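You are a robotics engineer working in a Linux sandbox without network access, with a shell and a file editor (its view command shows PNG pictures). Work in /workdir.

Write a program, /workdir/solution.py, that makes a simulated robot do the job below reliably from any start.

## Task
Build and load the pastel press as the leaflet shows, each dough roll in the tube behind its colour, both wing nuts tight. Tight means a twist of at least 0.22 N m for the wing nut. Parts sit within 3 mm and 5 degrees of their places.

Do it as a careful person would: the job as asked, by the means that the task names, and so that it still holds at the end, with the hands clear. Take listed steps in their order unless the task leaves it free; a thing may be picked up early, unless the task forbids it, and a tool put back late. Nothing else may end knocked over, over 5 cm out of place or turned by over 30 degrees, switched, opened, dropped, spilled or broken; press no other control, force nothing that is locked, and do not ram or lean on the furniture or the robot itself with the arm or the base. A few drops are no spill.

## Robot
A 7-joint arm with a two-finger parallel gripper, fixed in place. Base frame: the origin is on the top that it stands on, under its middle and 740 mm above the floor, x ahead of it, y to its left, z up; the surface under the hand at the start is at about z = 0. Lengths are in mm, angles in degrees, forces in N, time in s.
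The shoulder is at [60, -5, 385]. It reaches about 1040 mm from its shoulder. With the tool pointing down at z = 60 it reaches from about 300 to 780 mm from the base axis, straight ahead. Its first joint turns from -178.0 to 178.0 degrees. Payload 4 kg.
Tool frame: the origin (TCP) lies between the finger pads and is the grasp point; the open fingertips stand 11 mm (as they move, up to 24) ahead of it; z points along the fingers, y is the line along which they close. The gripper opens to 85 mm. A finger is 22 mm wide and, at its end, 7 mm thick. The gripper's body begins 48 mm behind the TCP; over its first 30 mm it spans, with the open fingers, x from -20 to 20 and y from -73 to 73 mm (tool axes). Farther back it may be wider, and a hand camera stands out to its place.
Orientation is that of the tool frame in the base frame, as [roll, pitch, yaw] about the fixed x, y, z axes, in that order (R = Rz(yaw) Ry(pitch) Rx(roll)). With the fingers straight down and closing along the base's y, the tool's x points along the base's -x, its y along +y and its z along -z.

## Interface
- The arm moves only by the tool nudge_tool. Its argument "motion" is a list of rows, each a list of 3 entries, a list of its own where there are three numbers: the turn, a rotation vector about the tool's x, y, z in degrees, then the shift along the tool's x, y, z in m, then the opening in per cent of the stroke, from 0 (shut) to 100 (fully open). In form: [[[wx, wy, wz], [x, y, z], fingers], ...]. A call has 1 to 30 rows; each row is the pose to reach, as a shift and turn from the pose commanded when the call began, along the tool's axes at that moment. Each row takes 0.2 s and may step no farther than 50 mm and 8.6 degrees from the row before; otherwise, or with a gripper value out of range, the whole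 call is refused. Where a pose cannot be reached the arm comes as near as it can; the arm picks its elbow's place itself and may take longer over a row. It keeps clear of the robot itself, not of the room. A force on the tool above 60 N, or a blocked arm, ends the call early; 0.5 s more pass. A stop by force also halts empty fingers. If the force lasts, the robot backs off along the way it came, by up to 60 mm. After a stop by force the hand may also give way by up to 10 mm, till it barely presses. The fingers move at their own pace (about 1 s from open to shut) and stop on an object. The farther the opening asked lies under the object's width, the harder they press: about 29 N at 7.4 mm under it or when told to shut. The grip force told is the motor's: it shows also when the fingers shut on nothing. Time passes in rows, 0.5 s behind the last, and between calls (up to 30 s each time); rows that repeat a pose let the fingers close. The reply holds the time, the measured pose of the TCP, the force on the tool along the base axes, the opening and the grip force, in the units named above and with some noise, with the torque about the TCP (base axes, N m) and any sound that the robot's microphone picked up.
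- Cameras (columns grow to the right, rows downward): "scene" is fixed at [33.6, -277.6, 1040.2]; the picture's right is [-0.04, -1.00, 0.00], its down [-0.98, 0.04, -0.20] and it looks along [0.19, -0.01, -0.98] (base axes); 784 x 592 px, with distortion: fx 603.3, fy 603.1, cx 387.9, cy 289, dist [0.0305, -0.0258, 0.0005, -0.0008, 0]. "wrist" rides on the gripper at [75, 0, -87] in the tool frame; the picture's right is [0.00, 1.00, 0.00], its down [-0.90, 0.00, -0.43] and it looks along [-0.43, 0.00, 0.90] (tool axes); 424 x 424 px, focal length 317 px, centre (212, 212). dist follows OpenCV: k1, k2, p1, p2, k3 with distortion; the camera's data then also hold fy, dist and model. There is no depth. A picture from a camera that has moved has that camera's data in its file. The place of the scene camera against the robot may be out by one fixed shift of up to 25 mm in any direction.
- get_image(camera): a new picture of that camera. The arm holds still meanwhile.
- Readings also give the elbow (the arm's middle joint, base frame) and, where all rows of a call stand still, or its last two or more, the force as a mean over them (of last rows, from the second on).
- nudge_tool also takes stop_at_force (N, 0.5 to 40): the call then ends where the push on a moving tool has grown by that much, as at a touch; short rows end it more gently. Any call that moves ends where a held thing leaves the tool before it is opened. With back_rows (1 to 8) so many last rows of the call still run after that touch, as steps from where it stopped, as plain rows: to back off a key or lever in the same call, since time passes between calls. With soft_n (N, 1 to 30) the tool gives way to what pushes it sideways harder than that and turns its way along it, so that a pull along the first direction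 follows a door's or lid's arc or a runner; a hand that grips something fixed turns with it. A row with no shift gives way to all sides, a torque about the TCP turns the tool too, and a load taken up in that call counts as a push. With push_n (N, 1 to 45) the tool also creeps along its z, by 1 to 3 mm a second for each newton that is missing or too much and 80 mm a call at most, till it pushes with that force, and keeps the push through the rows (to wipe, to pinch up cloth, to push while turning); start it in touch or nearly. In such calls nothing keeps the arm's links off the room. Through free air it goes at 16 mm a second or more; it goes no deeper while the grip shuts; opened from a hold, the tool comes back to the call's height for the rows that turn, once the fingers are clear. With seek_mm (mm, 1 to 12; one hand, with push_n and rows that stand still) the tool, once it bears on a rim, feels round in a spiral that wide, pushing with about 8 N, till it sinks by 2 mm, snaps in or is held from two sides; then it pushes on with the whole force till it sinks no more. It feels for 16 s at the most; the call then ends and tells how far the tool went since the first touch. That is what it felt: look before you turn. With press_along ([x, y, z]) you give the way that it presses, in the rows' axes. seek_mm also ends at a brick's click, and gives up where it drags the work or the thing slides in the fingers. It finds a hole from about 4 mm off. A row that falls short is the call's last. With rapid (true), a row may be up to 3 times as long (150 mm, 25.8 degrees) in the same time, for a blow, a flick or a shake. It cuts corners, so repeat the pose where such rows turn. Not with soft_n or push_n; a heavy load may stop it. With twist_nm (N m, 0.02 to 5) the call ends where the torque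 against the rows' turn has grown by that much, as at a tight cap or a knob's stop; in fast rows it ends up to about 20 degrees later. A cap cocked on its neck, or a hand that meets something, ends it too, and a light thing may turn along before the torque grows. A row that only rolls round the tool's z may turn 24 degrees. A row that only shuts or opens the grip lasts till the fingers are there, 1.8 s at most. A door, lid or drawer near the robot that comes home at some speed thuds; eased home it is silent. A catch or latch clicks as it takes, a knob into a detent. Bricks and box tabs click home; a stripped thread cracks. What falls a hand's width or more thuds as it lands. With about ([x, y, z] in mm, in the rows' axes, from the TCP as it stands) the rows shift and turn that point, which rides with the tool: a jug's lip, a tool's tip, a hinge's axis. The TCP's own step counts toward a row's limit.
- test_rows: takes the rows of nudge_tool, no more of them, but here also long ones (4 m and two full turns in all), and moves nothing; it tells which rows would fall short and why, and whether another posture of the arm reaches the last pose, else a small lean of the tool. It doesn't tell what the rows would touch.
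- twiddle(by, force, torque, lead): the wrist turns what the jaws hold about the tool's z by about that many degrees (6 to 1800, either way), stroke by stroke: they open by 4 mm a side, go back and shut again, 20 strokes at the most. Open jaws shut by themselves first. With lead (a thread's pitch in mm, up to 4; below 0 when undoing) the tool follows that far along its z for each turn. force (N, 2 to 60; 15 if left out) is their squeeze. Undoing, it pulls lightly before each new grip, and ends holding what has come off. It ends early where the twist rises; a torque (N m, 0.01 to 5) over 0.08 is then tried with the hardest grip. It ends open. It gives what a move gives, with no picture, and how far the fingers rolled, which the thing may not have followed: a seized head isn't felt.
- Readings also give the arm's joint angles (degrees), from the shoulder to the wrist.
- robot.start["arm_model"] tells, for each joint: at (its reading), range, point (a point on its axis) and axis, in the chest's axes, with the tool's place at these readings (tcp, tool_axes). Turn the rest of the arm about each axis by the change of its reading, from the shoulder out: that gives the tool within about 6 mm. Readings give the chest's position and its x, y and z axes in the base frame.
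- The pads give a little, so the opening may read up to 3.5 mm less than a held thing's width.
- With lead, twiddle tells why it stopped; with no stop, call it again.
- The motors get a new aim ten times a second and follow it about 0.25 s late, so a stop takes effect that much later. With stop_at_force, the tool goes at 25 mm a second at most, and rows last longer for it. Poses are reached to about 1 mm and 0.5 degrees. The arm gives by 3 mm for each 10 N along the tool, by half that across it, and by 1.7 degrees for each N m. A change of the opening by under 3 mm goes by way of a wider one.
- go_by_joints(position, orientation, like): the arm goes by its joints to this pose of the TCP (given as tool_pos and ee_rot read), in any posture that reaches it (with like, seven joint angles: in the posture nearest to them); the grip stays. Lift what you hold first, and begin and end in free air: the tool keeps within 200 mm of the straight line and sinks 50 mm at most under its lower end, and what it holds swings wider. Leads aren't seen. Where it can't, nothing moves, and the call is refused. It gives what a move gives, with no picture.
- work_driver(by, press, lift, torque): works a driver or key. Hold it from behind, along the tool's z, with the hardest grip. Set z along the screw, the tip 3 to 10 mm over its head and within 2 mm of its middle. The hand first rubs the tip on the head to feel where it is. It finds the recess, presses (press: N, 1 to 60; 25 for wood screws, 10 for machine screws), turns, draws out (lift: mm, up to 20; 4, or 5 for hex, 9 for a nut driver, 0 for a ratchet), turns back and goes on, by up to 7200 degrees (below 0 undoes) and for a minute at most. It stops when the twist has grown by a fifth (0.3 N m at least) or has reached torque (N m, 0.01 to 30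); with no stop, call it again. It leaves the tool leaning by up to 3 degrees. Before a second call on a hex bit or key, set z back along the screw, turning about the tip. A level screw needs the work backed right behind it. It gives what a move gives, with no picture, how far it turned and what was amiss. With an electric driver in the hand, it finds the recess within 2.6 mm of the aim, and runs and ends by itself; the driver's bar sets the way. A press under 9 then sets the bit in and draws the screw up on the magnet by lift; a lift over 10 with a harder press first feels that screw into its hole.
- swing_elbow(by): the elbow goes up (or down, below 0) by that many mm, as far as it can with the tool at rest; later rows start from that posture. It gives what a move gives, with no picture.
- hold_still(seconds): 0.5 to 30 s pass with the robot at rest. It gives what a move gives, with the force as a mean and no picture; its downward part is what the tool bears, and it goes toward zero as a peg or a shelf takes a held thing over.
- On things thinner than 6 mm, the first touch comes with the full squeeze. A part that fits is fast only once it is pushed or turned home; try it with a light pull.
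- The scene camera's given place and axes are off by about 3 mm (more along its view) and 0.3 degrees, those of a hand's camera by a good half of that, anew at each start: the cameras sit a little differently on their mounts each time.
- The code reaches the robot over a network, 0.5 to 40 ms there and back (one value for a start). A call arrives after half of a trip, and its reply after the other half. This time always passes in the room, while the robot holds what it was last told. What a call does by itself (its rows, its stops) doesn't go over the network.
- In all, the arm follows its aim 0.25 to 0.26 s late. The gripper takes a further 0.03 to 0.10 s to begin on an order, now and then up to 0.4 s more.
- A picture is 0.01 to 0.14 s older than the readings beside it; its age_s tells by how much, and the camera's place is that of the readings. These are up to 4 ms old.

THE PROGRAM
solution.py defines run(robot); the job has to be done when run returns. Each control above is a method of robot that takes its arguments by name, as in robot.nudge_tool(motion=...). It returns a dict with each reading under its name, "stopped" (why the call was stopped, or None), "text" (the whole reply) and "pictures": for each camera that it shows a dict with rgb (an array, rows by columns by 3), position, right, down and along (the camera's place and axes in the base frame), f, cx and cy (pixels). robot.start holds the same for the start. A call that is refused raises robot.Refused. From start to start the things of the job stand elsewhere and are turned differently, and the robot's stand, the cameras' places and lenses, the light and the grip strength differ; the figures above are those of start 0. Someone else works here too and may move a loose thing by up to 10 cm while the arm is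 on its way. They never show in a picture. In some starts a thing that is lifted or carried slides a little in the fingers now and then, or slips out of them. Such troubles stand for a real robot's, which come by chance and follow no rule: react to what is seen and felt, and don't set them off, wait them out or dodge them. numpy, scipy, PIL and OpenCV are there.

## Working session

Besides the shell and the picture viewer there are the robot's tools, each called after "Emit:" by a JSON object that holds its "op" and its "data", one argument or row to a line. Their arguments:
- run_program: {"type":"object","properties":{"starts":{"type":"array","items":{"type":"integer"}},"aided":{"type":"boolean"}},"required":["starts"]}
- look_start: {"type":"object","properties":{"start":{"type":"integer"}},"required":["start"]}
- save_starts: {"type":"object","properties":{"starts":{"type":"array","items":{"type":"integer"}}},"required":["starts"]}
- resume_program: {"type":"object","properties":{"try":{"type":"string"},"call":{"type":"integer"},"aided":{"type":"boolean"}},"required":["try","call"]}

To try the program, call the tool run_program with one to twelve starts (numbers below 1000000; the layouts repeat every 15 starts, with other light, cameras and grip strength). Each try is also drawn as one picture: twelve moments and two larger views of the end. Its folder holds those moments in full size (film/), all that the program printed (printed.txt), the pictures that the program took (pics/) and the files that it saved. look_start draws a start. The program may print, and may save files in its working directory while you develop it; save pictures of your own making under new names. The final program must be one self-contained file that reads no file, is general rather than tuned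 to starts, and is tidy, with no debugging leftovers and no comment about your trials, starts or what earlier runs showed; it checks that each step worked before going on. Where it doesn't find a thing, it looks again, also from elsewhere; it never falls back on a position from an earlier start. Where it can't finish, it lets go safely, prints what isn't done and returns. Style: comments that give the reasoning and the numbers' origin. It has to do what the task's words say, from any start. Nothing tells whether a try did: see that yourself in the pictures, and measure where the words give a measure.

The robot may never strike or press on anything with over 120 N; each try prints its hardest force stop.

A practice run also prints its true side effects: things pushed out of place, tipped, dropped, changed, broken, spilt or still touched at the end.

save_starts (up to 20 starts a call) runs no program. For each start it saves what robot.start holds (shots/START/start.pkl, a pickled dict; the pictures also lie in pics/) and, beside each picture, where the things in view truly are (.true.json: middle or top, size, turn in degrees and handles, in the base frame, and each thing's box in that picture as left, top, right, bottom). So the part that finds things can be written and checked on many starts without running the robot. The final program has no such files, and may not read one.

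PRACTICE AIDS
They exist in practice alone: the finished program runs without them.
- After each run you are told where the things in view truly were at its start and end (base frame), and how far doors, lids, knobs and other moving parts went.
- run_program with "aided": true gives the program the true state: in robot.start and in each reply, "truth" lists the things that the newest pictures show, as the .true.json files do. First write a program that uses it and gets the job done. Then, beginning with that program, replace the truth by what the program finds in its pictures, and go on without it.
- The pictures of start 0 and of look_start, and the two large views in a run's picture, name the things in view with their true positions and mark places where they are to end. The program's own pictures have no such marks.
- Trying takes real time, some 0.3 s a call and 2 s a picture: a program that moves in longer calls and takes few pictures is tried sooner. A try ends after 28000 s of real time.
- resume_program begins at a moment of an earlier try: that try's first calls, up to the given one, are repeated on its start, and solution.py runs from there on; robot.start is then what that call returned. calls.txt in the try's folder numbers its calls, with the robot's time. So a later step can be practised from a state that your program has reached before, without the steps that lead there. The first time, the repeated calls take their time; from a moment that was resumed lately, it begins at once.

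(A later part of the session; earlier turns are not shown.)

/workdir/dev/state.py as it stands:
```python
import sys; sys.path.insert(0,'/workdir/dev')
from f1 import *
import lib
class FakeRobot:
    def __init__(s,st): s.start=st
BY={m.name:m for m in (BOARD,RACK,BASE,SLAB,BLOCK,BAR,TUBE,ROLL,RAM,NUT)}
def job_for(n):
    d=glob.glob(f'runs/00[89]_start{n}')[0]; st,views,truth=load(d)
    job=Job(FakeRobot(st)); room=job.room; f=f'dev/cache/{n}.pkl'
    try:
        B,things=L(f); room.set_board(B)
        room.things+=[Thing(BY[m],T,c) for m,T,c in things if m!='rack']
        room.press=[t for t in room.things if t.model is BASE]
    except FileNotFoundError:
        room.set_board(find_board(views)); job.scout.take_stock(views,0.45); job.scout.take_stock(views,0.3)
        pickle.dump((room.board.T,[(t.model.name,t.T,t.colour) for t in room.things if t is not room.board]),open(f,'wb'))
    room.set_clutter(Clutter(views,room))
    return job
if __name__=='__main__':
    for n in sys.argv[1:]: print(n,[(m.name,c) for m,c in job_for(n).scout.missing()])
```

```bash
cd /workdir && cat src/75_gripping.py src/80_handling.py
```

```text
# ---------------------------------------------------------------------------
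# Gripping: which grip lets the hand take a part here and leave it there.
# ---------------------------------------------------------------------------

HOVER = 65.0            # this far back from a grip, the part is in the middle of the picture
LIFT = 28.0             # takes any part clear of the rack, or of what it leans on
# Costs of grips count about one for each degree that the hand leans at both ends of the way.
EASY = 60.0
DETOUR = 25.0           # setting a part down on the way to change the grip


class Face:
    """Where the pads bear on a part: either side of it along y, on a patch of its x and z.

    The fingers stay over floor, to clear the table and the part's seat, and off a range of z in
    which the part is wider. They are asked to close by squeeze more than the width. The patch may
    lie off the part's middle by any of the offsets.
    """

    def __init__(self, width, half, z, floor, squeeze=8.0, offsets=(0,), wider=None):
        self.width, self.floor, self.squeeze, self.offsets = width, floor, squeeze, offsets
        self.middle = np.array([0, 0, np.mean(z)])
        self.patch = self.points(half, (z[0] + 0.5, z[1] - 0.5))
        self.shunned = self.points(PAD_HALF - 2, wider) if wider else np.zeros((0, 3))

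    @staticmethod
    def points(half, z):
        return np.stack(np.meshgrid(np.linspace(-half, half, 7), [0], np.linspace(*z, 12)), -1).reshape(-1, 3)

    def grip(self, tilt, floors):
        """The tool's pose, leaning by tilt, that has most of the patch on the pads, and that share."""
        tip, axes = fingertip(self.width), turn(Y, 180 - tilt)[:3, :3]
        spots = np.array([(x, 0, tip - depth) for depth in range(2, 15) for x in range(-8, 9, 2)])
        origins = self.middle - spots @ axes.T
        patch, shunned = ((np.abs(p[..., 0]) < PAD_HALF + 0.5) & (p[..., 2] < tip)
                          for p in ((points - origins[:, None]) @ axes for points in (self.patch, self.shunned)))
        shares = patch.mean(1) * ~shunned.any(1)
        corners = origins[:, None] + np.array([(-PAD_HALF, 0, tip), (PAD_HALF, 0, tip)]) @ axes.T
        for up, level in floors:
            shares *= (corners @ up).min(1) >= level
        best = np.argmax(shares - 0.004 * np.abs(spots[:, 0]) + 0.002 * spots[:, 2])
        return pose(origins[best], axes), shares[best]


# A part goes into the press held by its first face. The second only gets it out of a corner.
FACES = {
    SLAB: [Face(50, 11, (5, 16), 5.5, offsets=range(-60, 61, 15))],
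    BLOCK: [Face(44, 11, (4, 22), 4, offsets=range(-72, 73, 18))],
    BAR: [Face(30, 11, (3, 16), 3, offsets=range(-72, 73, 18))],
    TUBE: [Face(22, 2, (36, 55), 28)],
    ROLL: [Face(15, 2, (20, 38), 18, squeeze=4.5)],     # about 12 N, so as not to dent it
    RAM: [Face(22, 2, (26, 40), 20), Face(15, 2, (3, 21), 3, wider=(23.5, 42))],
    NUT: [Face(22, 2, (1, NUT_HEIGHT), 2.5), Face(5, 4, (14, 23), 13.5, squeeze=5, offsets=(-20, 20))],
}


def twins(model, T):
    """Poses in which a part fills the same space; a lying one keeps its y level."""
    if not model.is_round:
        return [T, T @ turn(Z, 180)]
    if abs(T[2, 2]) > 0.9:
        return [T @ turn(Z, spin) for spin in range(0, 360, 15)]
    T = T @ turn(Z, heading(-T[2, :2]))
    return [T] if model is RAM else [T, T @ shift(0, 0, model.size[2]) @ turn(X, 180)]


class Seat:
    """Where a part is to go: at an offset from a holder, into which it slides for the last entry mm.

    It is let go drop mm short of there. A seat in the press has the part that belongs in it, and
    may have a hidden part as its floor.
    """

    def __init__(self, holder, offset, model=None, entry=0.0, drop=0.0, colour=None, floor=None):
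        self.holder, self.offset, self.entry, self.drop, self.floor = holder, offset, entry, drop, floor
        self.part = model and Thing(model, self.T, colour)

    @property
    def T(self):
        return self.holder.T @ self.offset

    def raised(self, height):
        """The motion that takes the part from its seat to that height over it."""
        return pose(self.holder.T[:3, 2] * height)


class Grip:
    """A way to take a part: the part's pose, the tool's pose in it, and how far to open for it."""

    def __init__(self, face, T, G, opening):
        self.face, self.T, self.G, self.opening = face, T, G, opening


class Planner:
    def __init__(self, arm, room):
        self.arm, self.room = arm, room
        self.memory = {}        # of costs, while nothing in the room changes
        self.failed = []        # poses of the tool at which a grip came to nothing

    def remembered(self, cost, thing, face, tool, G, *more):
        key = cost, thing, tool.round(3).tobytes(), G.round(3).tobytes()
        if key not in self.memory:
            self.memory[key] = cost(thing, face, tool, G, *more)
        return self.memory[key]

    def strain(self, T):
        """A cost for leaning, for a slanting view, and for joints near their limits."""
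        lean = angle_between(T[:3, 2], -Z)
        slack = self.room.kinematics.slack(T) if lean < 62 else 0
        if slack <= 0:
            return np.inf
        return 0.6 * lean + 0.2 * angle_between(T[:3, :3] @ MOUNT[:3, 2], -Z) + 0.6 * max(20 - slack, 0)

    def crowding(self, tool, load, *but):
        """A cost for things close beside the hand; what is just under the fingers doesn't count."""
        return 3 * max(9 - self.room.gap(shift(0, 0, 7) @ tool, load, *but), 0)

    def pick_cost(self, thing, face, tool, G):
        """The cost of gripping with the tool there, and the opening to come with."""
        room, carried = self.room, Load(face.width, thing, G)
        lifted = [shift(0, 0, height) @ tool for height in (0, LIFT / 2, LIFT)]
        if room.free(lifted, Load(face.width), 0.8, thing):
            approach = [tool @ shift(0, 0, -back) for back in (0, 10, 24, 42, HOVER)]
            for play, cost in ((7.0, 0), (3.5, 8)):
                load = Load(face.width + 2 * play)
                if room.free(approach, load, 1.5) and room.way_up(approach[-1], load) and room.way_up(lifted[-1], carried):
                    cost += 25 * sum(np.abs(np.r_[difference(tool, T)]).max() < 5 for T in self.failed)
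                    return cost + self.crowding(tool, load, thing), face.width + 2 * play
        return np.inf, None

    def place_cost(self, thing, face, tool, G, seat):
        """The cost of leaving the thing in its seat with the tool there."""
        room, opened = self.room, Load(face.width + 9)
        descent = [seat.raised(height) @ tool for height in np.linspace(seat.drop, seat.entry + LIFT, 6)]
        retreat = [descent[0] @ shift(0, 0, -back) for back in (0, 10, 24, 45)]
        if (room.free(descent, Load(face.width), 0.8, thing) and room.free(retreat, opened, 0.8, thing)
                and room.way_up(descent[-1], Load(face.width, thing, G)) and room.way_up(retreat[-1], opened)):
            return self.crowding(descent[0], opened, thing)
        return np.inf

    def best_place(self, thing, face, G, seat, limit=np.inf):
        """The best twin of the seated pose for that grip, as (cost, turn from the seat), if under the limit."""
        best = limit, None
        # A leaning hand feels its way into a seat less well than an upright one.
        options = [(1.5 * self.strain(seat.raised(seat.drop) @ T @ G), T) for T in twins(thing.model, seat.T)]
        for cost, T in sorted(options, key=lambda option: option[0]):
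            if cost >= best[0]:
                break
            cost += self.remembered(self.place_cost, thing, face, T @ G, G, seat)
            if cost < best[0]:
                best = cost, inverse(seat.T) @ T
        return best

    def grips(self, model, face, stances, rough):
        """Grips that keep the fingers off the ground in these poses of the part, with their costs."""
        floors = []
        for T in stances:
            up = twins(model, T)[0][2, :3]
            floor = min(face.floor, 3.5) if rough and model.radius > 40 else face.floor
            floors.append((Z, floor) if up[2] > 0.9 else (up, (model.surface @ up).min() + 2))
        tilts = (0, 10, 20, 30, 38, 45, 52, 65, 80, 90, 105, 120, 130, 140, 150, 180) if model.is_round else range(-48, 49, 8)
        # Just to be moved, a flat part may be taken with the pads a little askew on its sides.
        rolls = (0, -6, 6, -10, 10) if rough and model.radius > 40 else (0,)
        for tilt in tilts:
            known = []
            # On uneven ground the fingers have to stay higher.
            for more in (0, 2.5, 5):
                G, share = face.grip(tilt, [(up, level + more) for up, level in floors])
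                if share < 0.4 or any(np.allclose(G, other) for other in known):
                    continue
                known.append(G)
                for offset, roll, flip in product(face.offsets, rolls[:1 if more else None],
                                                  (0, 180) if model.is_round and tilt % 180 else (0,)):
                    askew = shift(offset, 0, 3.5 + face.width / 2 * np.sin(np.radians(abs(roll)))) @ turn(X, roll)
                    H = askew @ shift(0, 0, -3.5) @ G @ turn(Z, flip)
                    blind = not rough and not self.shows_slip(model, H)
                    yield 25 * (1 - share) + more + 0.35 * abs(offset) + 5 * abs(roll) + 30 * blind, H

    def shows_slip(self, model, G):
        """Whether the camera sees an end or a hole of the part in that grip, which tell how far it slid."""
        camera = Camera(G @ MOUNT, self.arm.lens.focal, self.arm.lens.centre, self.arm.lens.size)
        points = model.points[(np.abs(model.tangents[:, 0]) < 0.7) & (model.points[:, 2] > model.size[2] - 1)]
        # The fingers and the palm hide what lies beyond the grip.
        ahead = apply(inverse(G), points)[:, 0] > -PAD_HALF
        return model.radius < 40 or (ahead & camera.inside(camera.project(points), 15)).sum() >= 8

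    def plan(self, thing, seat, limit=np.inf):
        """The best grip to take the thing to the seat with, as (cost, grip), if under the limit."""
        model, rough = thing.model, seat.holder is self.room.board
        best, poses, goals = (limit, None), twins(model, thing.T), twins(model, seat.raised(seat.drop) @ seat.T)
        options = []
        for face in FACES[model][:None if rough else 1]:
            for cost, G in self.grips(model, face, (thing.T, seat.T), rough):
                # A nut is turned about the tool's own axis.
                if cost < limit and (rough or model is not NUT or G[2, 2] < -0.9999):
                    least = 1.5 * min(self.strain(T @ G) for T in goals)
                    if cost + least < limit:
                        picks = sorted(((self.strain(T @ G), T) for T in poses), key=lambda pick: pick[0])
                        options.append((cost + least + picks[0][0], cost, least, face, G, picks))
        for bound, cost, least, face, G, picks in sorted(options, key=lambda option: option[0]):
            if bound >= best[0]:
                break
            placing = None
            for strain, T in picks:
                if cost + strain + (placing or least) >= best[0]:
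                    break
                picking, opening = self.remembered(self.pick_cost, thing, face, T @ G, G)
                if opening:
                    placing = placing or self.best_place(thing, face, G, seat)[0]
                    total = cost + strain + picking + placing
                    total += 0.01 * np.abs(self.room.kinematics.joints(T @ G) - self.arm.joints).max()
                    if total < best[0]:
                        best = total, Grip(face, T, G, opening)
        return best

    def spots(self, thing, rest, period):
        """Seats on the bare table or board with plenty of room round them, the handiest first."""
        room, model = self.room, thing.model
        places = Map(room.board.T, (-520, 521), (-280, 121), 20).places.reshape(-1, 3)
        solids = room.fixed[:len(STAND)] + room.fixed[-1:] + room.solids(thing, room.board)
        free = np.min([s.distance(places * (1, 1, 0) + z * Z) for s in solids for z in (14, 80)], 0)
        # The arm is at its ease 450 mm from its shoulder.
        out = np.linalg.norm((places - room.kinematics.shoulder)[:, :2], axis=1)
        costs = np.abs(out - 450) + 0.15 * np.linalg.norm(places - thing.middle, axis=1) - 2 * np.minimum(free, model.radius + 70)
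        taken = []
        for place in places[np.argsort(costs)[:300]]:
            if len(taken) < 5 and all(np.linalg.norm(place - other) > 70 for other in taken):
                seats = []
                for yaw in range(0, period or 1, 30):
                    T = flat_pose(*place[:2], 0, heading(place) + yaw) @ rest
                    points = apply(T, model.surface)
                    rim = np.vstack([points + apply(turn(Z, a), 12 * X) for a in range(0, 360, 90)])
                    levels = room.levels(rim, thing)
                    points += levels.max() * Z
                    if (np.ptp(levels) < 0.5 and levels.max() < BOARD_TOP + 2 and room.clutter.is_bare(rim).all()
                            and min(s.distance(points).min() for s in solids) > 25):
                        seats.append(Seat(room.board, inverse(room.board.T) @ shift(0, 0, levels.mean()) @ T))
                taken += [place] * bool(seats)
                yield from seats

    def onward(self, thing, stop, seat, limit):
        """The cost of going on from a stop to the seat; a part that lies there may be stood up first."""
        here, thing.T = thing.T, stop.T
        cost = self.plan(thing, seat, limit)[0]
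        if abs(stop.T[2, 2]) < 0.9:
            cost = min(cost, self.detour(thing, seat, STANCES[thing.model][0], cost)[0])
        thing.T = here
        return cost

    def detour(self, thing, seat, stance, limit):
        """The best stop on the table in that stance, as (cost, grip, stop), if under the limit."""
        best = limit, None, None
        for n, stop in enumerate(self.spots(thing, *stance)):
            if best[0] < DETOUR + EASY and best[1] or n >= (6 if best[0] < np.inf else 24):
                break
            # Setting a part down on the table asks for no precision, so that leg counts less.
            first, grip = self.plan(thing, stop, (best[0] - DETOUR) / 0.3)
            if grip:
                first = DETOUR + 0.3 * first
                cost = first + self.onward(thing, stop, seat, best[0] - first)
                if cost < best[0] - 1:
                    best = cost, grip, stop
        return best

    def choose(self, thing, seat):
        """(cost, grip, where to): the seat, or a stop on the table where the grip can be changed."""
        self.memory = {}
        best = *self.plan(thing, seat), seat
        # The wrist turns a part over by a quarter at a time, so a ram on its head is laid down first.
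        for stance in STANCES[thing.model]:
            if best[0] > EASY and stance[0][2, 2] > -0.9 and (best[2] is seat):
                best = min(best, self.detour(thing, seat, stance, best[0]), key=lambda option: option[0])
        return best


# ---------------------------------------------------------------------------
# Handling: taking a part up, and leaving it on the table or in the press.
# ---------------------------------------------------------------------------

# Where a part is aimed at each attempt, in mm from its seat: a hole takes it from about 1.3 mm off.
# The first number is along the camera's view, where the measures are least sure.
ATTEMPTS = ((0, 0), (0, 0), (1.2, 0), (-1.2, 0), (0, 1.2), (0, -1.2))
SEATED = 2.2            # by touch a part's height is known this well; the lowest rim is 4 mm high


def apart(A, B):
    """How far two poses differ at most, in mm or degrees."""
    return np.abs(np.r_[difference(A, B)]).max()


class Handler:
    def __init__(self, scout, planner):
        self.scout, self.planner, self.finder = scout, planner, scout.finder
        self.hand, self.arm, self.room = scout.hand, scout.arm, scout.room

    def pick(self, thing, grip):
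        """Takes the thing up. False if a last look shows it elsewhere, so that the grip has to be chosen anew."""
        arm, hand, face = self.arm, self.hand, grip.face
        thing.T = grip.T
        hover = grip.T @ grip.G @ shift(0, 0, -HOVER)
        arm.set_fingers(grip.opening)
        hand.travel(hover)
        view = hand.picture()
        score = self.finder.refine([view], thing, (7, 5, 3, 2, 1.5, 1.5))
        note('hover', thing, score, np.r_[difference(grip.T, thing.T)], truly(thing))  #dev
        show('hover', view, [thing])  #dev
        if score < SURE:
            thing.T = grip.T
            self.scout.confirm(thing)
        tool = thing.T @ grip.G
        if apart(tool, grip.T @ grip.G) > 2.5:
            return False
        if score < SURE:
            hand.travel(hover)
        self.planner.failed.append(tool)        # till it has worked
        hand.go(tool @ shift(0, 0, -45))
        if not (hand.feel(tool @ shift(0, 0, -4), 5, 5) and hand.feel(tool, 5, 2)):
            raise Trouble(f"the hand met something on its way to the {thing}")
        # Closing centres the part between the pads and turns it flat against them; other misses stay.
        (x, _, z), (_, tilt, _) = difference(tool, arm.T)
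        arm.set_fingers(face.width - face.squeeze)
        note('closed', arm.opening, arm.force, np.r_[difference(tool, arm.T)])  #dev
        hand.held, hand.grip, hand.face = thing, grip.G @ shift(x, 0, z) @ turn(Y, tilt), face
        hand.bumped = False
        if not (hand.holding() and arm.opening < face.width + 3 and hand.see_grip(hand.picture(), lifted=False)):
            hand.let_go()
            raise Trouble(f"the fingers didn't close right on the {thing}")
        # The heaviest part weighs 8 N.
        if not hand.feel(shift(0, 0, LIFT) @ arm.aim, 25, 5):
            hand.let_go()
            raise Trouble(f"the {thing} is caught on something")
        note('lifted', arm.opening, arm.force, arm.torque)  #dev
        self.planner.failed.pop()
        return True

    def set_down(self, stop, twin):
        """Leaves the held part at a stop on the table, by touch."""
        hand, thing = self.hand, self.hand.held
        hand.travel(stop.raised(LIFT) @ stop.T @ twin @ hand.grip)
        hand.see_grip(hand.picture())
        home = stop.T @ twin @ hand.grip
        if hand.feel(stop.raised(8) @ home, 2.5, 3):
            hand.feel(stop.raised(-6) @ home, 2.5, 1)
        note('set down', np.r_[difference(home, self.arm.T)], self.arm.force)  #dev
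        thing.T = stop.T @ twin
        hand.let_go()

    def put_aside(self):
        """Sets the held part down wherever and however that is easiest."""
        hand, thing = self.hand, self.hand.held
        self.planner.memory, best = {}, (np.inf, None, None)
        for stance in STANCES[thing.model]:
            for stop in islice(self.planner.spots(thing, *stance), 12):
                stop.drop = 4       # in case it has slid up between the fingers
                cost, twin = self.planner.best_place(thing, hand.face, hand.grip, stop, best[0])
                if twin is not None:
                    best = cost, stop, twin
        if best[1] is None:
            raise Trouble(f"there is no place to set the {thing} down")
        self.set_down(*best[1:])

    def vantage(self, over):
        """The pose near that one from which the camera sees most of the press past the held part."""
        hand, base = self.hand, self.room.press[0]
        ahead, aside = unit(over[:3, 0] * (1, 1, 0)), unit(over[:3, 1] * (1, 1, 0))
        steps = [(x, y) for x in (0, 30) for y in (-55, 55)] if hand.held.model.radius > 40 else []
        load, best = hand.load(), (-1, over)
        for T in [over] + [pose(x * ahead + y * aside + 15 * Z) @ over for x, y in steps]:
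            if self.room.free([T], load, 10):
                camera = hand.camera(T)
                points = apply(base.T, BASE.contour(apply(inverse(base.T), camera.eye))[0])
                best = max(best, (camera.sees(points, self.room.solids(hand.held)).sum(), T), key=lambda entry: entry[0])
        return best[1]

    def aim(self, seat, twin):
        """Measures the held part and its seat in one picture, so that the camera's errors cancel."""
        hand, holder, thing = self.hand, seat.holder, self.hand.held
        before = hand.grip
        for is_last in (False, True):
            hand.travel(self.vantage(seat.raised(seat.entry + LIFT) @ seat.T @ twin @ hand.grip))
            view = hand.picture()
            if not hand.see_grip(view):
                raise Trouble(f"the {thing} doesn't lie right in the fingers")
            if self.scout.see_press(view) or is_last:
                break
            self.scout.measure_press()
        if holder.model is not BASE:
            # The block has half a millimetre of play on the studs, and a tube as much in the block.
            T = fit([view], holder.model, holder.T, (0.8, 0.8, 0.05, 0.03, 0.03, 0.3),
                    self.room.solids(holder, thing), (3, 2, 1.5, 1.5))
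            note('holder', np.r_[difference(holder.T, T)])  #dev
            holder.T = T
        show('aim', view, self.room.press)  #dev
        tool = seat.T @ twin @ hand.grip
        if apart(before, hand.grip) > 3 and self.planner.place_cost(thing, hand.face, tool, hand.grip, seat) == np.inf:
            raise Trouble(f"the {thing} has turned in the fingers")

    def height(self, seat, home):
        """How far the held part is over its seat, if it is seated with the tool at home."""
        return (self.arm.T - home)[:3, 3] @ seat.holder.T[:3, 2]

    def descend(self, seat, home, stages):
        """Goes down by stages (height, force, mm a row); False if the part met something."""
        return all(self.hand.feel(seat.raised(height) @ home, force, step)
                   for height, force, step in stages if height < self.height(seat, home) - 0.5)

    def lower(self, seat, home):
        """Lets the held part down into its seat by touch and leaves it there; False if it is stopped short."""
        arm, thing, up = self.arm, self.hand.held, seat.holder.T[:3, 2]
        # Slowly past the rim, faster along the way in, and slowly to the floor.
        stages = [(seat.entry + 3, 4, 3), (seat.entry - 4, 3, 0.6), (max(seat.drop, 4), 5, 3), (seat.drop or -6, 4, 1)]
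        self.hand.go(seat.raised(seat.entry + 15) @ home)
        untouched = self.descend(seat, home, stages)
        # A roll is too soft to be rubbed round a rim.
        if not untouched and self.height(seat, home) > seat.drop + SEATED and thing.model is not ROLL:
            note('blocked', self.height(seat, home), arm.force)  #dev
            arm.yield_to([(0 * Z, 0 * Z)] * 3, push_n=8, seek_mm=3, press_along=list(-up @ arm.T[:3, :3]))
            self.hand.mind_the_part()
            height = self.height(seat, home)
            note('seek', height, arm.stopped, np.r_[difference(seat.raised(height) @ home, arm.T)])  #dev
            if SEATED < height < seat.entry - 2:
                home = pose(arm.T[:3, 3] - height * up, home[:3, :3])
                untouched = self.descend(seat, home, stages)
        note('down', self.height(seat, home), untouched, arm.force, np.r_[difference(home, arm.T)][:2])  #dev
        if self.height(seat, home) < seat.drop + SEATED and (seat.drop or not untouched):
            self.room.forget(thing)
            self.hand.let_go()
            return True
        self.hand.go(seat.raised(seat.entry + LIFT - self.height(seat, home)) @ arm.aim, 6)
        if untouched:
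            self.room.forget(seat.floor)
            raise Trouble(f"there is nothing under the {thing}")
        return False

    def insert(self, seat, twin, enter):
        """Brings the held part into its seat by the motion enter, measuring anew after each miss."""
        hand, thing = self.hand, self.hand.held
        for attempt, (x, y) in enumerate(ATTEMPTS):
            if attempt == 2:
                self.scout.measure_press()
            self.aim(seat, twin)
            home = seat.T @ twin @ hand.grip
            if enter(seat, pose(apply(turn(Z, heading(home[:3, 1]) + 90), (x, y, 0))) @ home):
                return
            hand.bumped = True
        raise Trouble(f"the {thing} doesn't go in")
```

```bash
cd /workdir && cat src/82_sliding.py src/85_nuts.py src/90_job.py dev/log.py
```

```text
# ---------------------------------------------------------------------------
# The press base: where the arm can't work upright over it, it is slid by a stud.
# ---------------------------------------------------------------------------

ROOMY, CRAMPED = 10.0, 2.0      # the slack that is aimed for, and the least that will do
STUD_OPENING = 28.0


class Slider:
    def __init__(self, scout):
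        self.scout, self.hand, self.arm, self.room = scout, scout.hand, scout.arm, scout.room

    def slacks(self, T):
        """The arm's slack with the tool upright over the tubes and studs of a base at T."""
        kinematics = self.room.kinematics
        places = [(x, 0, TUBE_TOP) for x in BORES] + [(x, 0, STUD_TOP) for x in STUDS]
        tools = [T @ pose(place) @ turn(Y, 180) for place in places]
        return np.array([kinematics.slack(kinematics.centred(tool)) for tool in tools])

    @staticmethod
    def dragged(T, stud, move):
        """The base's pose after that stud has been moved: the other end trails behind."""
        near, far = apply(T, stud * X), apply(T, -stud * X)
        return moved_about(T, near, np.r_[move, 0, 0, heading(near + move - far) - heading(near - far)])

    def drags(self):
        """The moves of a stud that help and sweep nothing away, as (stud, move), the best first."""
        room, base = self.room, self.room.press[0]
        foot, options = BASE.surface[BASE.surface[:, 2] < SLAB_TOP], []
        shortfall = np.maximum(ROOMY - self.slacks(base.T), 0).mean()
        for stud, way, length in product(STUDS, range(0, 360, 20), range(10, 51, 10)):
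            move = apply(turn(Z, way), length * X)
            cost = np.maximum(ROOMY - self.slacks(self.dragged(base.T, stud, move)), 0).mean() + 0.06 * length
            if cost < shortfall:
                options.append((cost, stud, move))
        solids = STAND + room.fixed[-1:] + room.solids(room.board, *room.press)
        # It slides up and down the board's edge if it lies across that already, but can't climb it.
        if room.levels(apply(base.T, foot), *room.press).max() < 1:
            solids += room.board.solids()
        margins = [min(solid.distance(apply(base.T, foot)).min() - 0.5, 10) for solid in solids]
        for _, stud, move in sorted(options, key=lambda option: option[0]):
            swept = np.vstack([apply(self.dragged(base.T, stud, share * move), foot) for share in (0.25, 0.5, 0.75, 1)])
            if all(solid.distance(swept).min() > margin for solid, margin in zip(solids, margins)):
                yield stud, move

    def stud_grip(self, stud, move):
        """The tool's pose for dragging that stud, or None. A low grip tips the base least."""
        room, load, options = self.room, Load(STUD_OPENING), []
        for z, lean, bearing in product((75, 90, 105, 125), range(-40, 41, 10), range(0, 360, 20)):
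            tool = room.press[0].T @ flat_pose(stud, 0, z, bearing) @ turn(Y, 180 + lean)
            slack = min(room.kinematics.slack(T) for T in (tool, pose(move) @ tool))
            if slack > 0:
                options.append((z + abs(lean) + 2 * max(20 - slack, 0), tool))
        for _, tool in sorted(options, key=lambda option: option[0]):
            approach = [tool @ shift(0, 0, -back) for back in (0, 12, 28, 45, HOVER)]
            onward = straight(tool, pose(move) @ tool) + [pose(move) @ T for T in approach]
            if room.free(approach, load, 4) and room.free(onward, load, 6, *room.press) and room.way_up(approach[-1], load):
                return tool
        return None

    def drag(self, stud, move, tool):
        arm, hand, room = self.arm, self.hand, self.room
        G = inverse(room.press[0].T) @ tool
        arm.set_fingers(STUD_OPENING)
        hand.travel(tool @ shift(0, 0, -HOVER))
        self.scout.see_press(hand.picture())
        if not hand.feel(room.press[0].T @ G, 5, 4):
            raise Trouble("the hand met something on its way to a stud")
        arm.set_fingers(0)
        start, width = arm.T, arm.opening
        if width > 6:
            arm.line(pose(move) @ arm.aim, 3, stop_at_force=30)
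            room.move_press(self.dragged(room.press[0].T, stud, (arm.T - start)[:3, 3] * (1, 1, 0)))
        note('dragged', stud, move, width, arm.opening, (arm.T - start)[:3, 3], arm.force, arm.torque, arm.stopped)  #dev
        arm.set_fingers(STUD_OPENING)
        hand.go(arm.T @ shift(0, 0, -HOVER))
        self.scout.measure_press()

    def make_room(self):
        """Slides the press no farther than is needed, if at all."""
        for _ in range(5):
            if self.slacks(self.room.press[0].T).min() > CRAMPED:
                return
            plans = ((stud, move, self.stud_grip(stud, move)) for stud, move in islice(self.drags(), 12))
            plan = next((plan for plan in plans if plan[2] is not None), None)
            note('cramped', self.slacks(self.room.press[0].T), plan and plan[:2])  #dev
            if plan is None:
                return      # the first parts may go in with a leaning hand, and free the way
            self.drag(*plan)


# ---------------------------------------------------------------------------
# The wing nuts: started by the hub, then turned by the wings.
# ---------------------------------------------------------------------------

CAUGHT = 4.5            # how far a nut is on its stud after the first turn, as counted by the turns that are left
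SNUG = 0.12             # N m: four times the scatter of the readings, so a sure sign of the bar
TIGHT = 0.38            # N m: what is asked, and five times that scatter on top
ROUND_WINGS = 58.0      # an opening at which the fingers pass the wings' tips, 48 mm apart
ROUND_HUB = 28.0        # one at which they stand clear of the hub, and their edges drive the wings
LEAD = 46.0             # how far the wings are then ahead of the line between the pads


class Screwer:
    def __init__(self, handler):
        self.handler, self.scout = handler, handler.scout
        self.hand, self.arm, self.room = handler.hand, handler.arm, handler.room
        self.rolled = 0.0       # from the pose in which the last joint is in the middle of its range

    def face(self, seat):
        """Turns a nut's seat so that the hand can go half a turn either way from it."""
        upright = turn(Y, 180)
        seat.offset = inverse(seat.holder.T) @ self.room.kinematics.centred(seat.T @ upright) @ upright

    def roll_to(self, angle):
        calls = int(abs(angle - self.rolled) / 180 + 0.99)
        for left in range(calls, 0, -1):
            self.rolled += self.arm.roll((angle - self.rolled) / left, 22)

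    def thread(self, seat, home):
        """Turns the held nut onto its stud and leaves it there; False if the thread doesn't take it."""
        arm, hand, handler = self.arm, self.hand, self.handler
        # A good turn passes the thread's start wherever that is. It begins half a turn back.
        hand.go(seat.raised(seat.entry + 20) @ home)
        self.rolled = 0
        self.roll_to(-195)
        home = seat.T @ turn(Z, -self.rolled) @ inverse(seat.T) @ home
        hand.go(seat.raised(seat.entry + 15) @ home)
        if not handler.descend(seat, home, [(seat.entry + 3, 3, 3), (-4, 3, 1)]):
            note('on stud', handler.height(seat, home), arm.force, arm.joints[[2, 6]])  #dev
            for _ in range(3):
                self.rolled += arm.roll(128, 13, push_n=4, twist_nm=SNUG + 0.03)
                note('threading', self.rolled, handler.height(seat, home), arm.force, arm.torque, arm.joints[[2, 6]], arm.stopped and arm.stopped[:40])  #dev
                hand.mind_the_part()
                if arm.stopped:
                    self.roll_to(-195)      # it runs hard, so it sits askew and is undone again
                    break
            # Pushing has left the arm's order 1.5 mm too deep; that is taken back first.
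            arm.yield_to([(0 * Z, -1.5 * Z)] * 3)
        # A light pull tells whether the thread holds it.
        is_held = not hand.feel(arm.aim @ shift(0, 0, -9), 5, 0.6)
        note('pulled', is_held, handler.height(seat, home))  #dev
        if is_held:
            seat.offset = seat.offset @ turn(Z, -self.rolled)
            self.room.forget(hand.held)
            hand.let_go()
        else:
            hand.go(seat.raised(seat.entry + LIFT - handler.height(seat, home)) @ arm.aim, 6)
        self.roll_to(0)
        return is_held

    def come_round(self, nut):
        """Brings the open fingers down round a nut. Gives the tool's pose in the base's frame."""
        hand, base = self.hand, self.room.press[0]
        # The fingertips stay 6 mm over the bar, and so beside the wings all the way down.
        x, y, _ = apply(inverse(base.T), nut.T[:3, 3])
        place = base.T @ shift(x, y, BAR_TOP + 6 + fingertip(NUT.size[0])) @ turn(Y, 180)
        place = inverse(base.T) @ self.room.kinematics.centred(place)
        self.arm.set_fingers(ROUND_WINGS)
        hand.travel(base.T @ place @ shift(0, 0, -HOVER))
        if not self.scout.see_press(hand.picture()):
            self.scout.measure_press()
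            hand.travel(base.T @ place @ shift(0, 0, -HOVER))
        if not hand.feel(base.T @ place, 5, 5):
            raise Trouble("the hand met something on its way to a wing nut")
        self.rolled = 0
        return place

    def leave(self, place):
        self.arm.set_fingers(ROUND_WINGS)
        self.roll_to(0)
        self.hand.go(self.room.press[0].T @ place @ shift(0, 0, -45))

    def feels(self, nut):
        """Whether the fingers find a nut on that stud; steel on steel is hard to see."""
        place = self.come_round(nut)
        self.arm.set_fingers(13)
        is_there = self.arm.opening > 17
        self.leave(place)
        return is_there

    def take_wings(self, nut, place, behind):
        """Shuts the fingers that many degrees behind the wings' tips, with half a turn of the wrist left."""
        base = self.room.press[0]
        # The pads close along the tool's y.
        wings = heading((inverse(base.T @ place) @ nut.T)[:3, 0]) - 90
        self.arm.set_fingers(ROUND_WINGS)
        self.roll_to((wings - behind) % 180 - 180)
        self.hand.go(base.T @ place @ turn(Z, self.rolled))
        self.arm.set_fingers(ROUND_HUB)

    def is_on_tips(self):
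        return self.arm.opening > 40

    def count(self, nut, place, turned):
        """Notes a turn of the hand, and so of the nut."""
        self.rolled += turned
        wings = heading((place @ turn(Z, self.rolled + 90 + (0 if self.is_on_tips() else LEAD)))[:3, 0])
        height = BAR_TOP + PITCH * (self.to_go(nut) - turned) / 360
        nut.T = self.room.press[0].T @ flat_pose(*place[:2, 3], height, wings)

    def to_go(self, nut):
        """How many degrees the nut has to turn till it meets the bar."""
        return 360 * (apply(inverse(self.room.press[0].T), nut.T[:3, 3])[2] - BAR_TOP) / PITCH

    def run_down(self, nut, short):
        """Turns a nut in strokes till it is that many degrees short of the bar, or snug."""
        if self.to_go(nut) < short + 5:
            return
        arm, base, place = self.arm, self.room.press[0], self.come_round(nut)
        for _ in range(int(self.to_go(nut) / 170) + 2):
            # Held by the tips, the nut follows without play, so that its turns can be counted.
            self.take_wings(nut, place, 0)
            closed, was_on_tips = arm.T, self.is_on_tips()
            turned = arm.roll(min(self.to_go(nut) - short, 180), 15, twist_nm=SNUG)
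            note('stroke', turned, was_on_tips, arm.opening, arm.torque[2], (arm.T - closed)[:3, 3], arm.stopped and arm.stopped[:40])  #dev
            if turned > 150 and was_on_tips and self.is_on_tips():
                # Half a turn carries the gripping tool to the stud's other side: the stud is midway.
                miss = (arm.T + closed)[:3, 3] / 2 - (base.T @ place)[:3, 3]
                self.room.move_press(pose(0.7 * miss * (1, 1, 0)) @ base.T)
            self.count(nut, place, turned)
            if self.to_go(nut) < short + 5 or arm.stopped and self.to_go(nut) < 360:
                break
        self.leave(place)

    def pull_up(self, nut, twist):
        """Turns a nut till it takes that twist.

        Pads on the tips may slip from 0.2 N m on, so here their edges drive the wings. A stop by
        torque comes late and then pulls back, so the twist is read at rest between small steps.
        """
        arm, place = self.arm, self.come_round(nut)
        reading, small_steps = 0.0, 0
        for _ in range(80):
            if self.is_on_tips() or self.rolled > 96:
                self.take_wings(nut, place, LEAD + 25)
                turned, small_steps = 0.0, 0
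            elif small_steps > 0:
                # On a seated nut a degree adds about 0.05 N m.
                turned = arm.roll(np.clip((twist - reading) / 0.05, 1, 4), 2)
            else:
                turned = arm.roll(84, 3, twist_nm=SNUG)
            self.count(nut, place, turned)
            reading = -arm.torque @ arm.T[:3, 2]
            note('fine', turned, reading, arm.opening, arm.force, self.to_go(nut), arm.stopped and arm.stopped[:40])  #dev
            if turned and reading > twist:
                break
            small_steps = 4 if turned and (arm.stopped or reading > SNUG / 2) else small_steps - 1
        self.leave(place)
        if reading <= twist:
            raise Trouble("a wing nut doesn't get tight")
        # The count may be out by a third of a turn.
        if self.to_go(nut) > 480:
            raise Trouble("a wing nut is stuck short of the bar")

    def tighten(self, first, second):
        """Brings both nuts down on the bar, then tightens them in turn.

        The bar lies on the rams, between the studs, and tips till both nuts bear on it. So the
        first waits just over it, and neither is tightened before the other is there.
        """
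        self.run_down(first, 15)
        self.run_down(second, 150)
        for nut, twist in ((second, SNUG), (first, TIGHT), (second, TIGHT), (first, TIGHT)):
            self.pull_up(nut, twist)


# ---------------------------------------------------------------------------
# The job: the leaflet's steps, and setting things right after a mishap.
# ---------------------------------------------------------------------------

MISHAPS_IN_A_ROW, MISHAPS_IN_ALL = 7, 30


class Job:
    def __init__(self, robot):
        self.arm = Arm(robot)
        self.room = Room(self.arm.kinematics)
        self.hand = Hand(self.arm, self.room)
        self.scout = Scout(self.hand)
        self.planner = Planner(self.arm, self.room)
        self.handler = Handler(self.scout, self.planner)
        self.slider = Slider(self.scout)
        self.screwer = Screwer(self.handler)
        self.steps = []         # the seats of each of the leaflet's steps
        self.tight = False
        _S['job'] = self  #dev

    def read_the_leaflet(self):
        """Finds everything and lays out the steps; the base's chips tell where each roll goes."""
        colours = self.scout.read_chips(self.scout.survey())
        base = self.room.press[0]
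        slab = Seat(base, shift(0, 0, PLATE_TOP), SLAB, entry=4)
        block = Seat(base, shift(0, 0, SLAB_TOP), BLOCK, entry=STUD_TOP - SLAB_TOP)
        tubes = [Seat(block.part, shift(x, 0, 0), TUBE, entry=BLOCK_TOP - SLAB_TOP) for x in BORES]
        # The fingers can't follow a roll into its tube, so it slides the last 39 mm by itself.
        rolls = [Seat(tube.part, np.eye(4), ROLL, entry=TUBE_TOP - SLAB_TOP, drop=39, colour=colour)
                 for tube, colour in zip(tubes, colours)]
        rams = [Seat(roll.holder, shift(0, 0, ROLL_TOP - SLAB_TOP), RAM, entry=TUBE_TOP - ROLL_TOP, floor=roll.part)
                for roll in rolls]
        bar = Seat(base, shift(0, 0, RAM_TOP), BAR, entry=STUD_TOP - RAM_TOP)
        nuts = [Seat(base, shift(x, 0, STUD_TOP - CAUGHT), NUT, entry=CAUGHT) for x in STUDS]
        self.steps = [[slab], [block], tubes, rolls, rams, [bar], nuts]

    def pending(self):
        """The empty seats of the first step that isn't done."""
        empty = ([seat for seat in step if seat.part not in self.room.press] for step in self.steps)
        return next(filter(None, empty), [])

    def choose(self):
        """The handiest of the parts that are due, its grip, and its seat or a stop on the way there."""
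        pairs = []
        for thing in self.room.loose():
            seats = [s for s in self.pending() if (s.part.model, s.part.colour) == (thing.model, thing.colour)]
            if seats and thing.model is NUT:
                self.screwer.face(seats[0])
            pairs += [(thing, seat) for seat in seats[:1]]
        if not pairs:
            raise Trouble(f"no {self.pending()[0].part} is to be found")
        self.planner.memory = {}
        for thing, seat in sorted(pairs, key=lambda pair: self.planner.plan(*pair)[0]):
            cost, grip, stop = self.planner.choose(thing, seat)
            note('--', thing, cost, stop is seat, grip and grip.G[:3, 2:].T)  #dev
            if grip:
                return thing, grip, stop
        snap('nogrip', thing.T)  #dev
        self.scout.doubt(thing)
        raise Trouble(f"the {thing} can't be gripped where it is")

    def put_one_in(self):
        """Puts a part into one of the pending seats, changing the grip on the way if need be."""
        handler = self.handler
        for _ in range(12):
            thing, grip, seat = self.choose()
            twin = self.planner.best_place(thing, grip.face, grip.G, seat)[1]
            if not handler.pick(thing, grip):
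                continue
            if seat.part is None:
                handler.set_down(seat, twin)
                continue
            handler.insert(seat, twin, self.screwer.thread if thing.model is NUT else handler.lower)
            # A nut has shown by the pull that it is on; a doubtful view of another part is followed by two more.
            if not (self.take_over(seat, 0 if thing.model is NUT else 1) or self.take_over(seat, 2)):
                raise Trouble(f"the {thing} doesn't sit in its place")
            return
        raise Trouble(f"no good grip is to be had on the {thing}")

    def take_over(self, seat, checks):
        """Counts the seat's part as in the press if it is found there, checked that many times."""
        part = seat.part
        part.T = seat.T
        if part.model is NUT:
            is_seated = not checks or self.screwer.feels(part)
        else:
            is_seated = self.scout.shows_roll(part) if part.model is ROLL else self.scout.shows_seated(part, checks)
        if is_seated:
            self.room.add(part)
            self.room.press.append(part)
        return is_seated

    def go_on(self):
        """Does the next thing that is due."""
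        if not self.steps:
            return self.read_the_leaflet()
        self.slider.make_room()
        if self.pending():
            return self.put_one_in()
        self.screwer.tighten(*(seat.part for seat in self.steps[-1]))
        self.tight = True

    def free_the_hand(self):
        """Sets down what the hand still holds, and takes it out from among the parts."""
        arm, hand = self.arm, self.hand
        if hand.holding():
            self.handler.put_aside()
        elif hand.held:
            self.room.forget(hand.held)
            hand.held = None
        if hand.load().lowest(arm.T) < SAFE_LEVEL:
            arm.line(arm.aim @ shift(0, 0, -45), 12)

    def recover(self):
        """After a mishap nothing is taken on trust: the table is looked over again."""
        near = self.arm.T[:3, 3]
        self.free_the_hand()
        if self.steps:
            # A part that slipped out over its seat may have fallen into it.
            for seat in self.pending():
                if (seat.part.model, seat.part.colour) in self.scout.missing():
                    self.take_over(seat, 2)
            self.scout.review(near)

    def do(self):
        """Works through the steps; gives up only when mishaps keep coming."""
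        in_a_row = in_all = 0
        while not self.tight and in_a_row <= MISHAPS_IN_A_ROW and in_all <= MISHAPS_IN_ALL:
            try:
                if in_a_row:
                    self.recover()
                snap('step', None)  #dev
                self.go_on()
                in_a_row = 0
            # A ValueError is a fit that an odd picture has left with nothing to work on.
            except (Trouble, ValueError) as trouble:
                note('TROUBLE', trouble, '' if isinstance(trouble, Trouble) else _tb.format_exc())  #dev
                print(f"Mishap: {trouble}.")
                in_a_row, in_all = in_a_row + 1, in_all + 1

    def stand_clear(self):
        """Leaves nothing in the hand, and the hand over everything."""
        try:
            self.free_the_hand()
        except Trouble:
            # With no free place to be reached, the part is let down where it is.
            self.arm.line(shift(0, 0, -self.hand.load().lowest(self.arm.T)) @ self.arm.aim, 4, stop_at_force=4)
            self.arm.set_fingers(self.arm.opening + 9)
            self.hand.held = None
        self.hand.rise(SAFE_LEVEL + 40)

    def undone(self):
        parts = [str(seat.part) for step in self.steps for seat in step if seat.part not in self.room.press]
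        return ", ".join((parts if self.steps else ["all parts"]) + ["tightening the wing nuts"] * (not self.tight))


def run(robot):
    job = Job(robot)
    try:
        job.do()
    finally:
        job.stand_clear()
        print(f"Not done: {job.undone()}." if job.undone() else "The press is built and loaded, both wing nuts tight.")


# ---- development only ----
import pickle as _pickle, time as _time, os as _os, traceback as _tb
np.set_printoptions(precision=2,suppress=True,linewidth=200)
_S={'n':0,'t':0,'k':0}
def desc(T): return '%s yaw %.2f tilt %s'%(T[:3,3],heading(T[:3,0]),np.degrees(T[:2,2]))
def note(*a):
    with open('notes.txt','a') as f: print(_S['n'],'t%.0f'%_S['t'],*[('%.2f'%x if isinstance(x,float) else x) for x in a],file=f)
def truly(thing):
    c=[t for t in _S.get('truth',[]) if thing.model.name in t['name'] and (thing.colour or '') in t['name']]
    if not c: return 'T?'
    t=min(c,key=lambda t:np.linalg.norm(thing.middle-t['centre']))
    return 'T%s t%d'%((t['centre']-thing.middle).round(1),t['tilt'])
def wrong(thing):
    c=[t for t in _S.get('all',{}).values() if thing.model.name in t['name'] and (thing.colour or '') in t['name']]
    return bool(c) and min(np.linalg.norm(thing.middle-t['centre']) for t in c)>4
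def show(tag,views,things):
    views=views if isinstance(views,list) else [views]; ims=[]
    for v in views:
        s=2; im=cv2.resize(np.clip(v.rgb,0,255).astype('u1'),None,fx=s,fy=s,interpolation=cv2.INTER_CUBIC)
        for t in things:
            P,px,n=v.contour(t.model,t.T,[q for u in things if u is not t for q in u.solids()])
            if not len(P): continue
            o,w=v.find_edges(px,n,1.5)
            for p,oo,ww in zip(px,o,w):
                q=np.round((p+0.5)*s-0.5).astype(int)
                im[q[1]:q[1]+2,q[0]:q[0]+2]=(0,255,0) if ww>0 and abs(oo)<0.5 else ((255,255,0) if ww>0 and abs(oo)<1.2 else (255,0,0))
        ims.append(im)
    if ims:
        while len(ims)>3 and len(ims)%3: ims.append(0*ims[0])
        cv2.imwrite('s%04d_%s.jpg'%(_S['n'],tag),np.vstack([np.hstack(ims[i:i+3]) for i in range(0,len(ims),3)])[...,::-1])
def _names():
    d={id(v):('g',k) for k,v in globals().items() if isinstance(v,Model) or (isinstance(v,type) and v.__module__==Model.__module__)}
    d.update({id(f):('f',m.name,i) for m,fs in FACES.items() for i,f in enumerate(fs)}); return d
def snap(tag,extra):
    job=_S['job']; names=_names(); names[id(job.arm.robot)]=('r',); job.planner.memory,keep={},job.planner.memory
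    class P(_pickle.Pickler):
        def persistent_id(s,o): return names.get(id(o))
    c=job.room.clutter; lens=job.arm.lens; job.arm.lens=Camera(lens.T,lens.focal,lens.centre,lens.size)
    import gzip
    with gzip.open('snap%04d_%s.pkl'%(_S['n'],tag),'wb',1) as f:
        if c: cl,c.clearance=c.clearance,c.clearance.astype('f2')
        P(f).dump((job,extra))
        if c: c.clearance=cl
    job.planner.memory=keep; job.arm.lens=lens
def unsnap(path,robot=None):
    import gzip
    class U(_pickle.Unpickler):
        def persistent_load(s,p):
            return robot if p[0]=='r' else globals()[p[1]] if p[0]=='g' else [fs for m,fs in FACES.items() if m.name==p[1]][0][p[2]]
    job,extra=U(gzip.open(path)).load()
    if job.room.clutter: job.room.clutter.clearance=job.room.clutter.clearance.astype(float)
    _S['job']=job
    return job,extra
def resumed(job): return job
class _Log:
    def __init__(s,r):
        s._r=r; s.start=r.start; s.Refused=r.Refused; s.f=open('log.pkl','wb'); s.txt=open('log.txt','w')
        s._put('start',{},r.start)
    def _put(s,name,kw,rep):
        _pickle.dump((_S['n'],name,kw,rep),s.f); s.f.flush(); _S['t']=rep.get('t',_S['t']); _S['truth']=rep.get('truth') or _S.get('truth',[])
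        _S.setdefault('all',{}).update({(t['name'],tuple(t['centre'])):t for t in _S['truth']})
        k={a:b for a,b in kw.items() if a!='motion'}
        if 'motion' in kw: k['rows']=len(kw['motion']); m=kw['motion'][-1]; k['last']=[np.round(m[0],1).tolist(),np.round(np.array(m[1])*1000,2).tolist(),round(m[2],1)]
        t=' | '.join(l for l in rep['text'].split('\n') if not l.startswith(('chest','elbow','joints allow')))
        print(_S['n'],name,k,'=>',t,file=s.txt,flush=True)
    def __getattr__(s,name):
        f=getattr(s._r,name)
        def g(**kw):
            if _time.time()-_S.setdefault('t0',_time.time())>5200: _S['t0']+=200; raise RuntimeError('dev time limit')
            try: rep=f(**kw)
            except s.Refused as e:
                _S['n']+=1; print(_S['n'],name,'REFUSED',e,file=s.txt,flush=True); raise
            _S['n']+=1; s._put(name,kw,rep); return rep
        return g
_run=run
RESUME=None
def run(robot):
    t0=_time.time(); c0=_time.process_time()
    global Job
    if RESUME:
        cls=Job; log=_Log(robot); job=unsnap(RESUME,log)[0]; _S['n']=int(RESUME.split('snap')[1][:4])
        job.__dict__.update({k:v for k,v in globals().get('PATCH',lambda j:{})(job).items()})
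        try: job.do()
        except Exception: note(_tb.format_exc()); print(_tb.format_exc()[-600:])
        job.stand_clear(); print('undone:',job.undone()); return
    try: _run(_Log(robot))
    except Exception:
        note(_tb.format_exc()); print(_tb.format_exc()[-600:])
    note('END real %.0f cpu %.0f rss %d'%(_time.time()-t0,_time.process_time()-c0,__import__('resource').getrusage(0).ru_maxrss/1024))
```

```bash
cd /workdir && cat dev/f11.py dev/f12.py dev/sub.py dev/n.sh dev/lib.py; free -m; df -h . | tail -1; nproc
```

```text
# survey of recorded runs, offline
import sys; sys.path.insert(0,'/workdir/dev')
from f9 import *
import resource
for run in sys.argv[1:]:
    t0=time.time(); st,views,truth,cast=load2(run,15); views=views[:6]
    job=Job(FakeRobot(st)); room=job.room; room.set_board(find_board(views)); log=[]
    lib.note=lambda *a: log.append(a)
    job.scout.take_stock(views,SURE); m1=[m.name for m,c in job.scout.missing()]
    job.scout.take_stock(views,LIKELY); room.set_clutter(Clutter(views,room))
    bad=[(str(t),t.middle.round()) for t in room.loose() if t.model is not NUT and min([np.linalg.norm(t.middle-u['centre']) for u in truth if t.model.name in u['name']]+[99])>6]
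    sc={}
    for a in log:
        if a[0]=='found': sc.setdefault(a[1].model.name[:4],[]).append(a[2])
    print(run,m1,[m.name for m,c in job.scout.missing()],bad,{k:float(min(v)) for k,v in sc.items()},'%.0fs'%(time.time()-t0),resource.getrusage(0).ru_maxrss//1024,flush=True)
import sys; sys.path.insert(0,'/workdir/dev')
from f9 import *
ims=[]
for run in sys.argv[1:]:
    st,views,truth,cast=load2(run,15); views=views[:6]
    job=Job(FakeRobot(st)); room=job.room; room.set_board(find_board(views)); f=job.scout.finder
    job.scout.take_stock(views,LIKELY)
    for t in room.loose():
        vs=f.facing(views,t); o=f.others(t); e=support(vs,t.model,t.T,o+room.rack_top(t)); c=colour_match(vs,t,o)
        if e[0]*np.sqrt(max(c,0))<0.5:
            tones=[np.median(v.tone[cv2.erode(v.cover(t.solids()),np.ones((3,3)))>0],0) for v in vs]
            print(run[-2:],t,t.middle.round(),'edge %.2f n %d col %.2f'%(*e,c),*tones,flush=True)
            for v in vs[:2]: ims.append(draw(v,[t],4,crop=60,label=run[-2:]+str(t)))
save('v/a%s.png'%sys.argv[1][-2:],grid(ims,6))
def sub(f,a,b,n=1):
    p='/workdir/src/'+f; s=open(p).read()
    assert s.count(a)>=1,(f,a)
    assert n==0 or s.count(a)==n,(f,a,s.count(a))
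    open(p,'w').write(s.replace(a,b))
def tail(f,start,new):
    p='/workdir/src/'+f; s=open(p).read(); open(p,'w').write(s[:s.index(start)]+new)
def span(f,start,end,new):
    p='/workdir/src/'+f; s=open(p).read(); i=s.index(start); open(p,'w').write(s[:i]+new+s[s.index(end,i):])
#!/bin/bash
# n.sh run from to : compact notes
awk -v a=$2 -v b=$3 '$1+0>=a && $1+0<=b' runs/$1/notes.txt | grep -v "^ \[" | sed 's/ t[0-9]* / /; s/  */ /g; s/\[ /[/g; s/ \]/]/g; s/-0\. /0 /g; s/-0\.\]/0]/g' | cut -c1-${4:-150}
import glob,pickle,sys
for f in sorted(glob.glob('/workdir/src/[0-9]*.py')): exec(compile(open(f).read(),f,'exec'))
exec(open('/workdir/dev/log.py').read())
_snap=snap
def note(*a): pass
def show(*a): pass
def snap(*a): pass
np.set_printoptions(precision=2,suppress=True,linewidth=200)
def L(f): return pickle.load(open(f,'rb'))
def save(f,im): cv2.imwrite(f,np.clip(im,0,255).astype('u1')[...,::-1])
def draw(v,things,s=2,others=(),crop=None,label=None):
    im=cv2.resize(np.clip(v.rgb,0,255).astype('u1'),None,fx=s,fy=s,interpolation=cv2.INTER_CUBIC)
    allp=[]
    for t in things:
        ot=[q for u in things if u is not t for q in u.solids()]+list(others)
        P,px,n=v.contour(t.model,t.T,ot)
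        if not len(P): continue
        allp.append(px)
        o,w=v.find_edges(px,n,1.5)
        for p,oo,ww in zip(px,o,w):
            q=np.round((p+0.5)*s-0.5).astype(int)
            c=(0,255,0) if ww>0 and abs(oo)<0.5 else ((255,255,0) if ww>0 and abs(oo)<1.2 else (255,0,0))
            im[q[1]:q[1]+1+(s>2),q[0]:q[0]+1+(s>2)]=c
    if crop:
        c=v.project(things[0].middle)*s; h=crop*s//2
        im=np.pad(im,((h*2,h*2),(h*2,h*2),(0,0)))
        c=np.clip(c,-h,424*s+h).astype(int)+2*h
        im=im[c[1]-h:c[1]+h,c[0]-h:c[0]+h].copy()
    if label: cv2.putText(im,label,(3,12),0,0.45,(255,0,255))
    return im
def grid(ims,cols):
    h=max(i.shape[0] for i in ims);w=max(i.shape[1] for i in ims)
    W=np.zeros((h*((len(ims)+cols-1)//cols),w*cols,3),'u1')
    for k,i in enumerate(ims): W[k//cols*h:k//cols*h+i.shape[0],k%cols*w:k%cols*w+i.shape[1]]=i
    return W
def desc(T): return '%s yaw %.2f tilt %s'%(T[:3,3],heading(T[:3,0]),np.degrees(T[:2,2]))
def records(run):
    f=open(glob.glob(f'/workdir/runs/{run}*')[0]+'/log.pkl','rb') if not run.startswith('/') else open(run+'/log.pkl','rb')
    while True:
        try: yield pickle.load(f)
        except Exception: return
def reading(r): return pose(r['tool_pos'],Rotation.from_euler('xyz',r['ee_rot'],degrees=True).as_matrix())
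               total        used        free      shared  buff/cache   available
Mem:            3987         365        3237          13         616        3622
Swap:              0           0           0
/dev/vda        252G  7.0G   75G   9% /
2
```

```bash
cd /workdir && cat dev/f9.py; ls dev/cache | head -40; ls shots | tr '\n' ' '
```

```text
# survey of recorded runs, offline: f9.py run [run...]
import sys; sys.path.insert(0,'/workdir/dev')
from state import *
import lib
def load2(run,upto=12):
    recs=list(islice(records(run if run.startswith('/') else '/workdir/runs/'+run),upto+1)); st=recs[0][3]
    views=[]; op=85
    for n,name,kw,r in recs:
        if name=='get_image' and 'wrist' in r['pictures']:
            v=View(r['pictures']['wrist']); v.hand=hand_in_view(v.tool,85); views.append(v)
    cast=colour_cast(views)
    for v in views: v.remove_cast(cast) if hasattr(v,'remove_cast') else v.tone.__isub__(cast)
    truth=list(st['truth'])
    for r in recs:
        for t in r[3].get('truth',[]):
            if not any(u['centre']==t['centre'] for u in truth): truth.append(t)
    return st,views,truth,cast
if __name__=='__main__':
    st,views,truth,cast=load2(sys.argv[1]); print(cast,len(views))
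    job=Job(FakeRobot(st)); room=job.room; room.set_board(find_board(views))
    tr=[t for t in truth if 'slab' in t['name']][0]; print(tr)
    for v in views:
        p=v.project(np.array([tr['centre']])+(0,0,8)); print(v.inside(p),v.sample(p,v.rgb),v.sample(p,v.tone),v.sample(p,v.likeness(('white',))))
    for s,t in job.scout.finder.candidates(views,SLAB,None,job.scout.whole_map(),4): print(round(s,2),desc(t.T))
15.pkl
16.pkl
17.pkl
18.pkl
19.pkl
20.pkl
21.pkl
22.pkl
23.pkl
24.pkl
25.pkl
26.pkl
27.pkl
28.pkl
29.pkl
c012.pkl
0 1 10 11 12 13 14 2 3 4 5 6 7 8 9 
```

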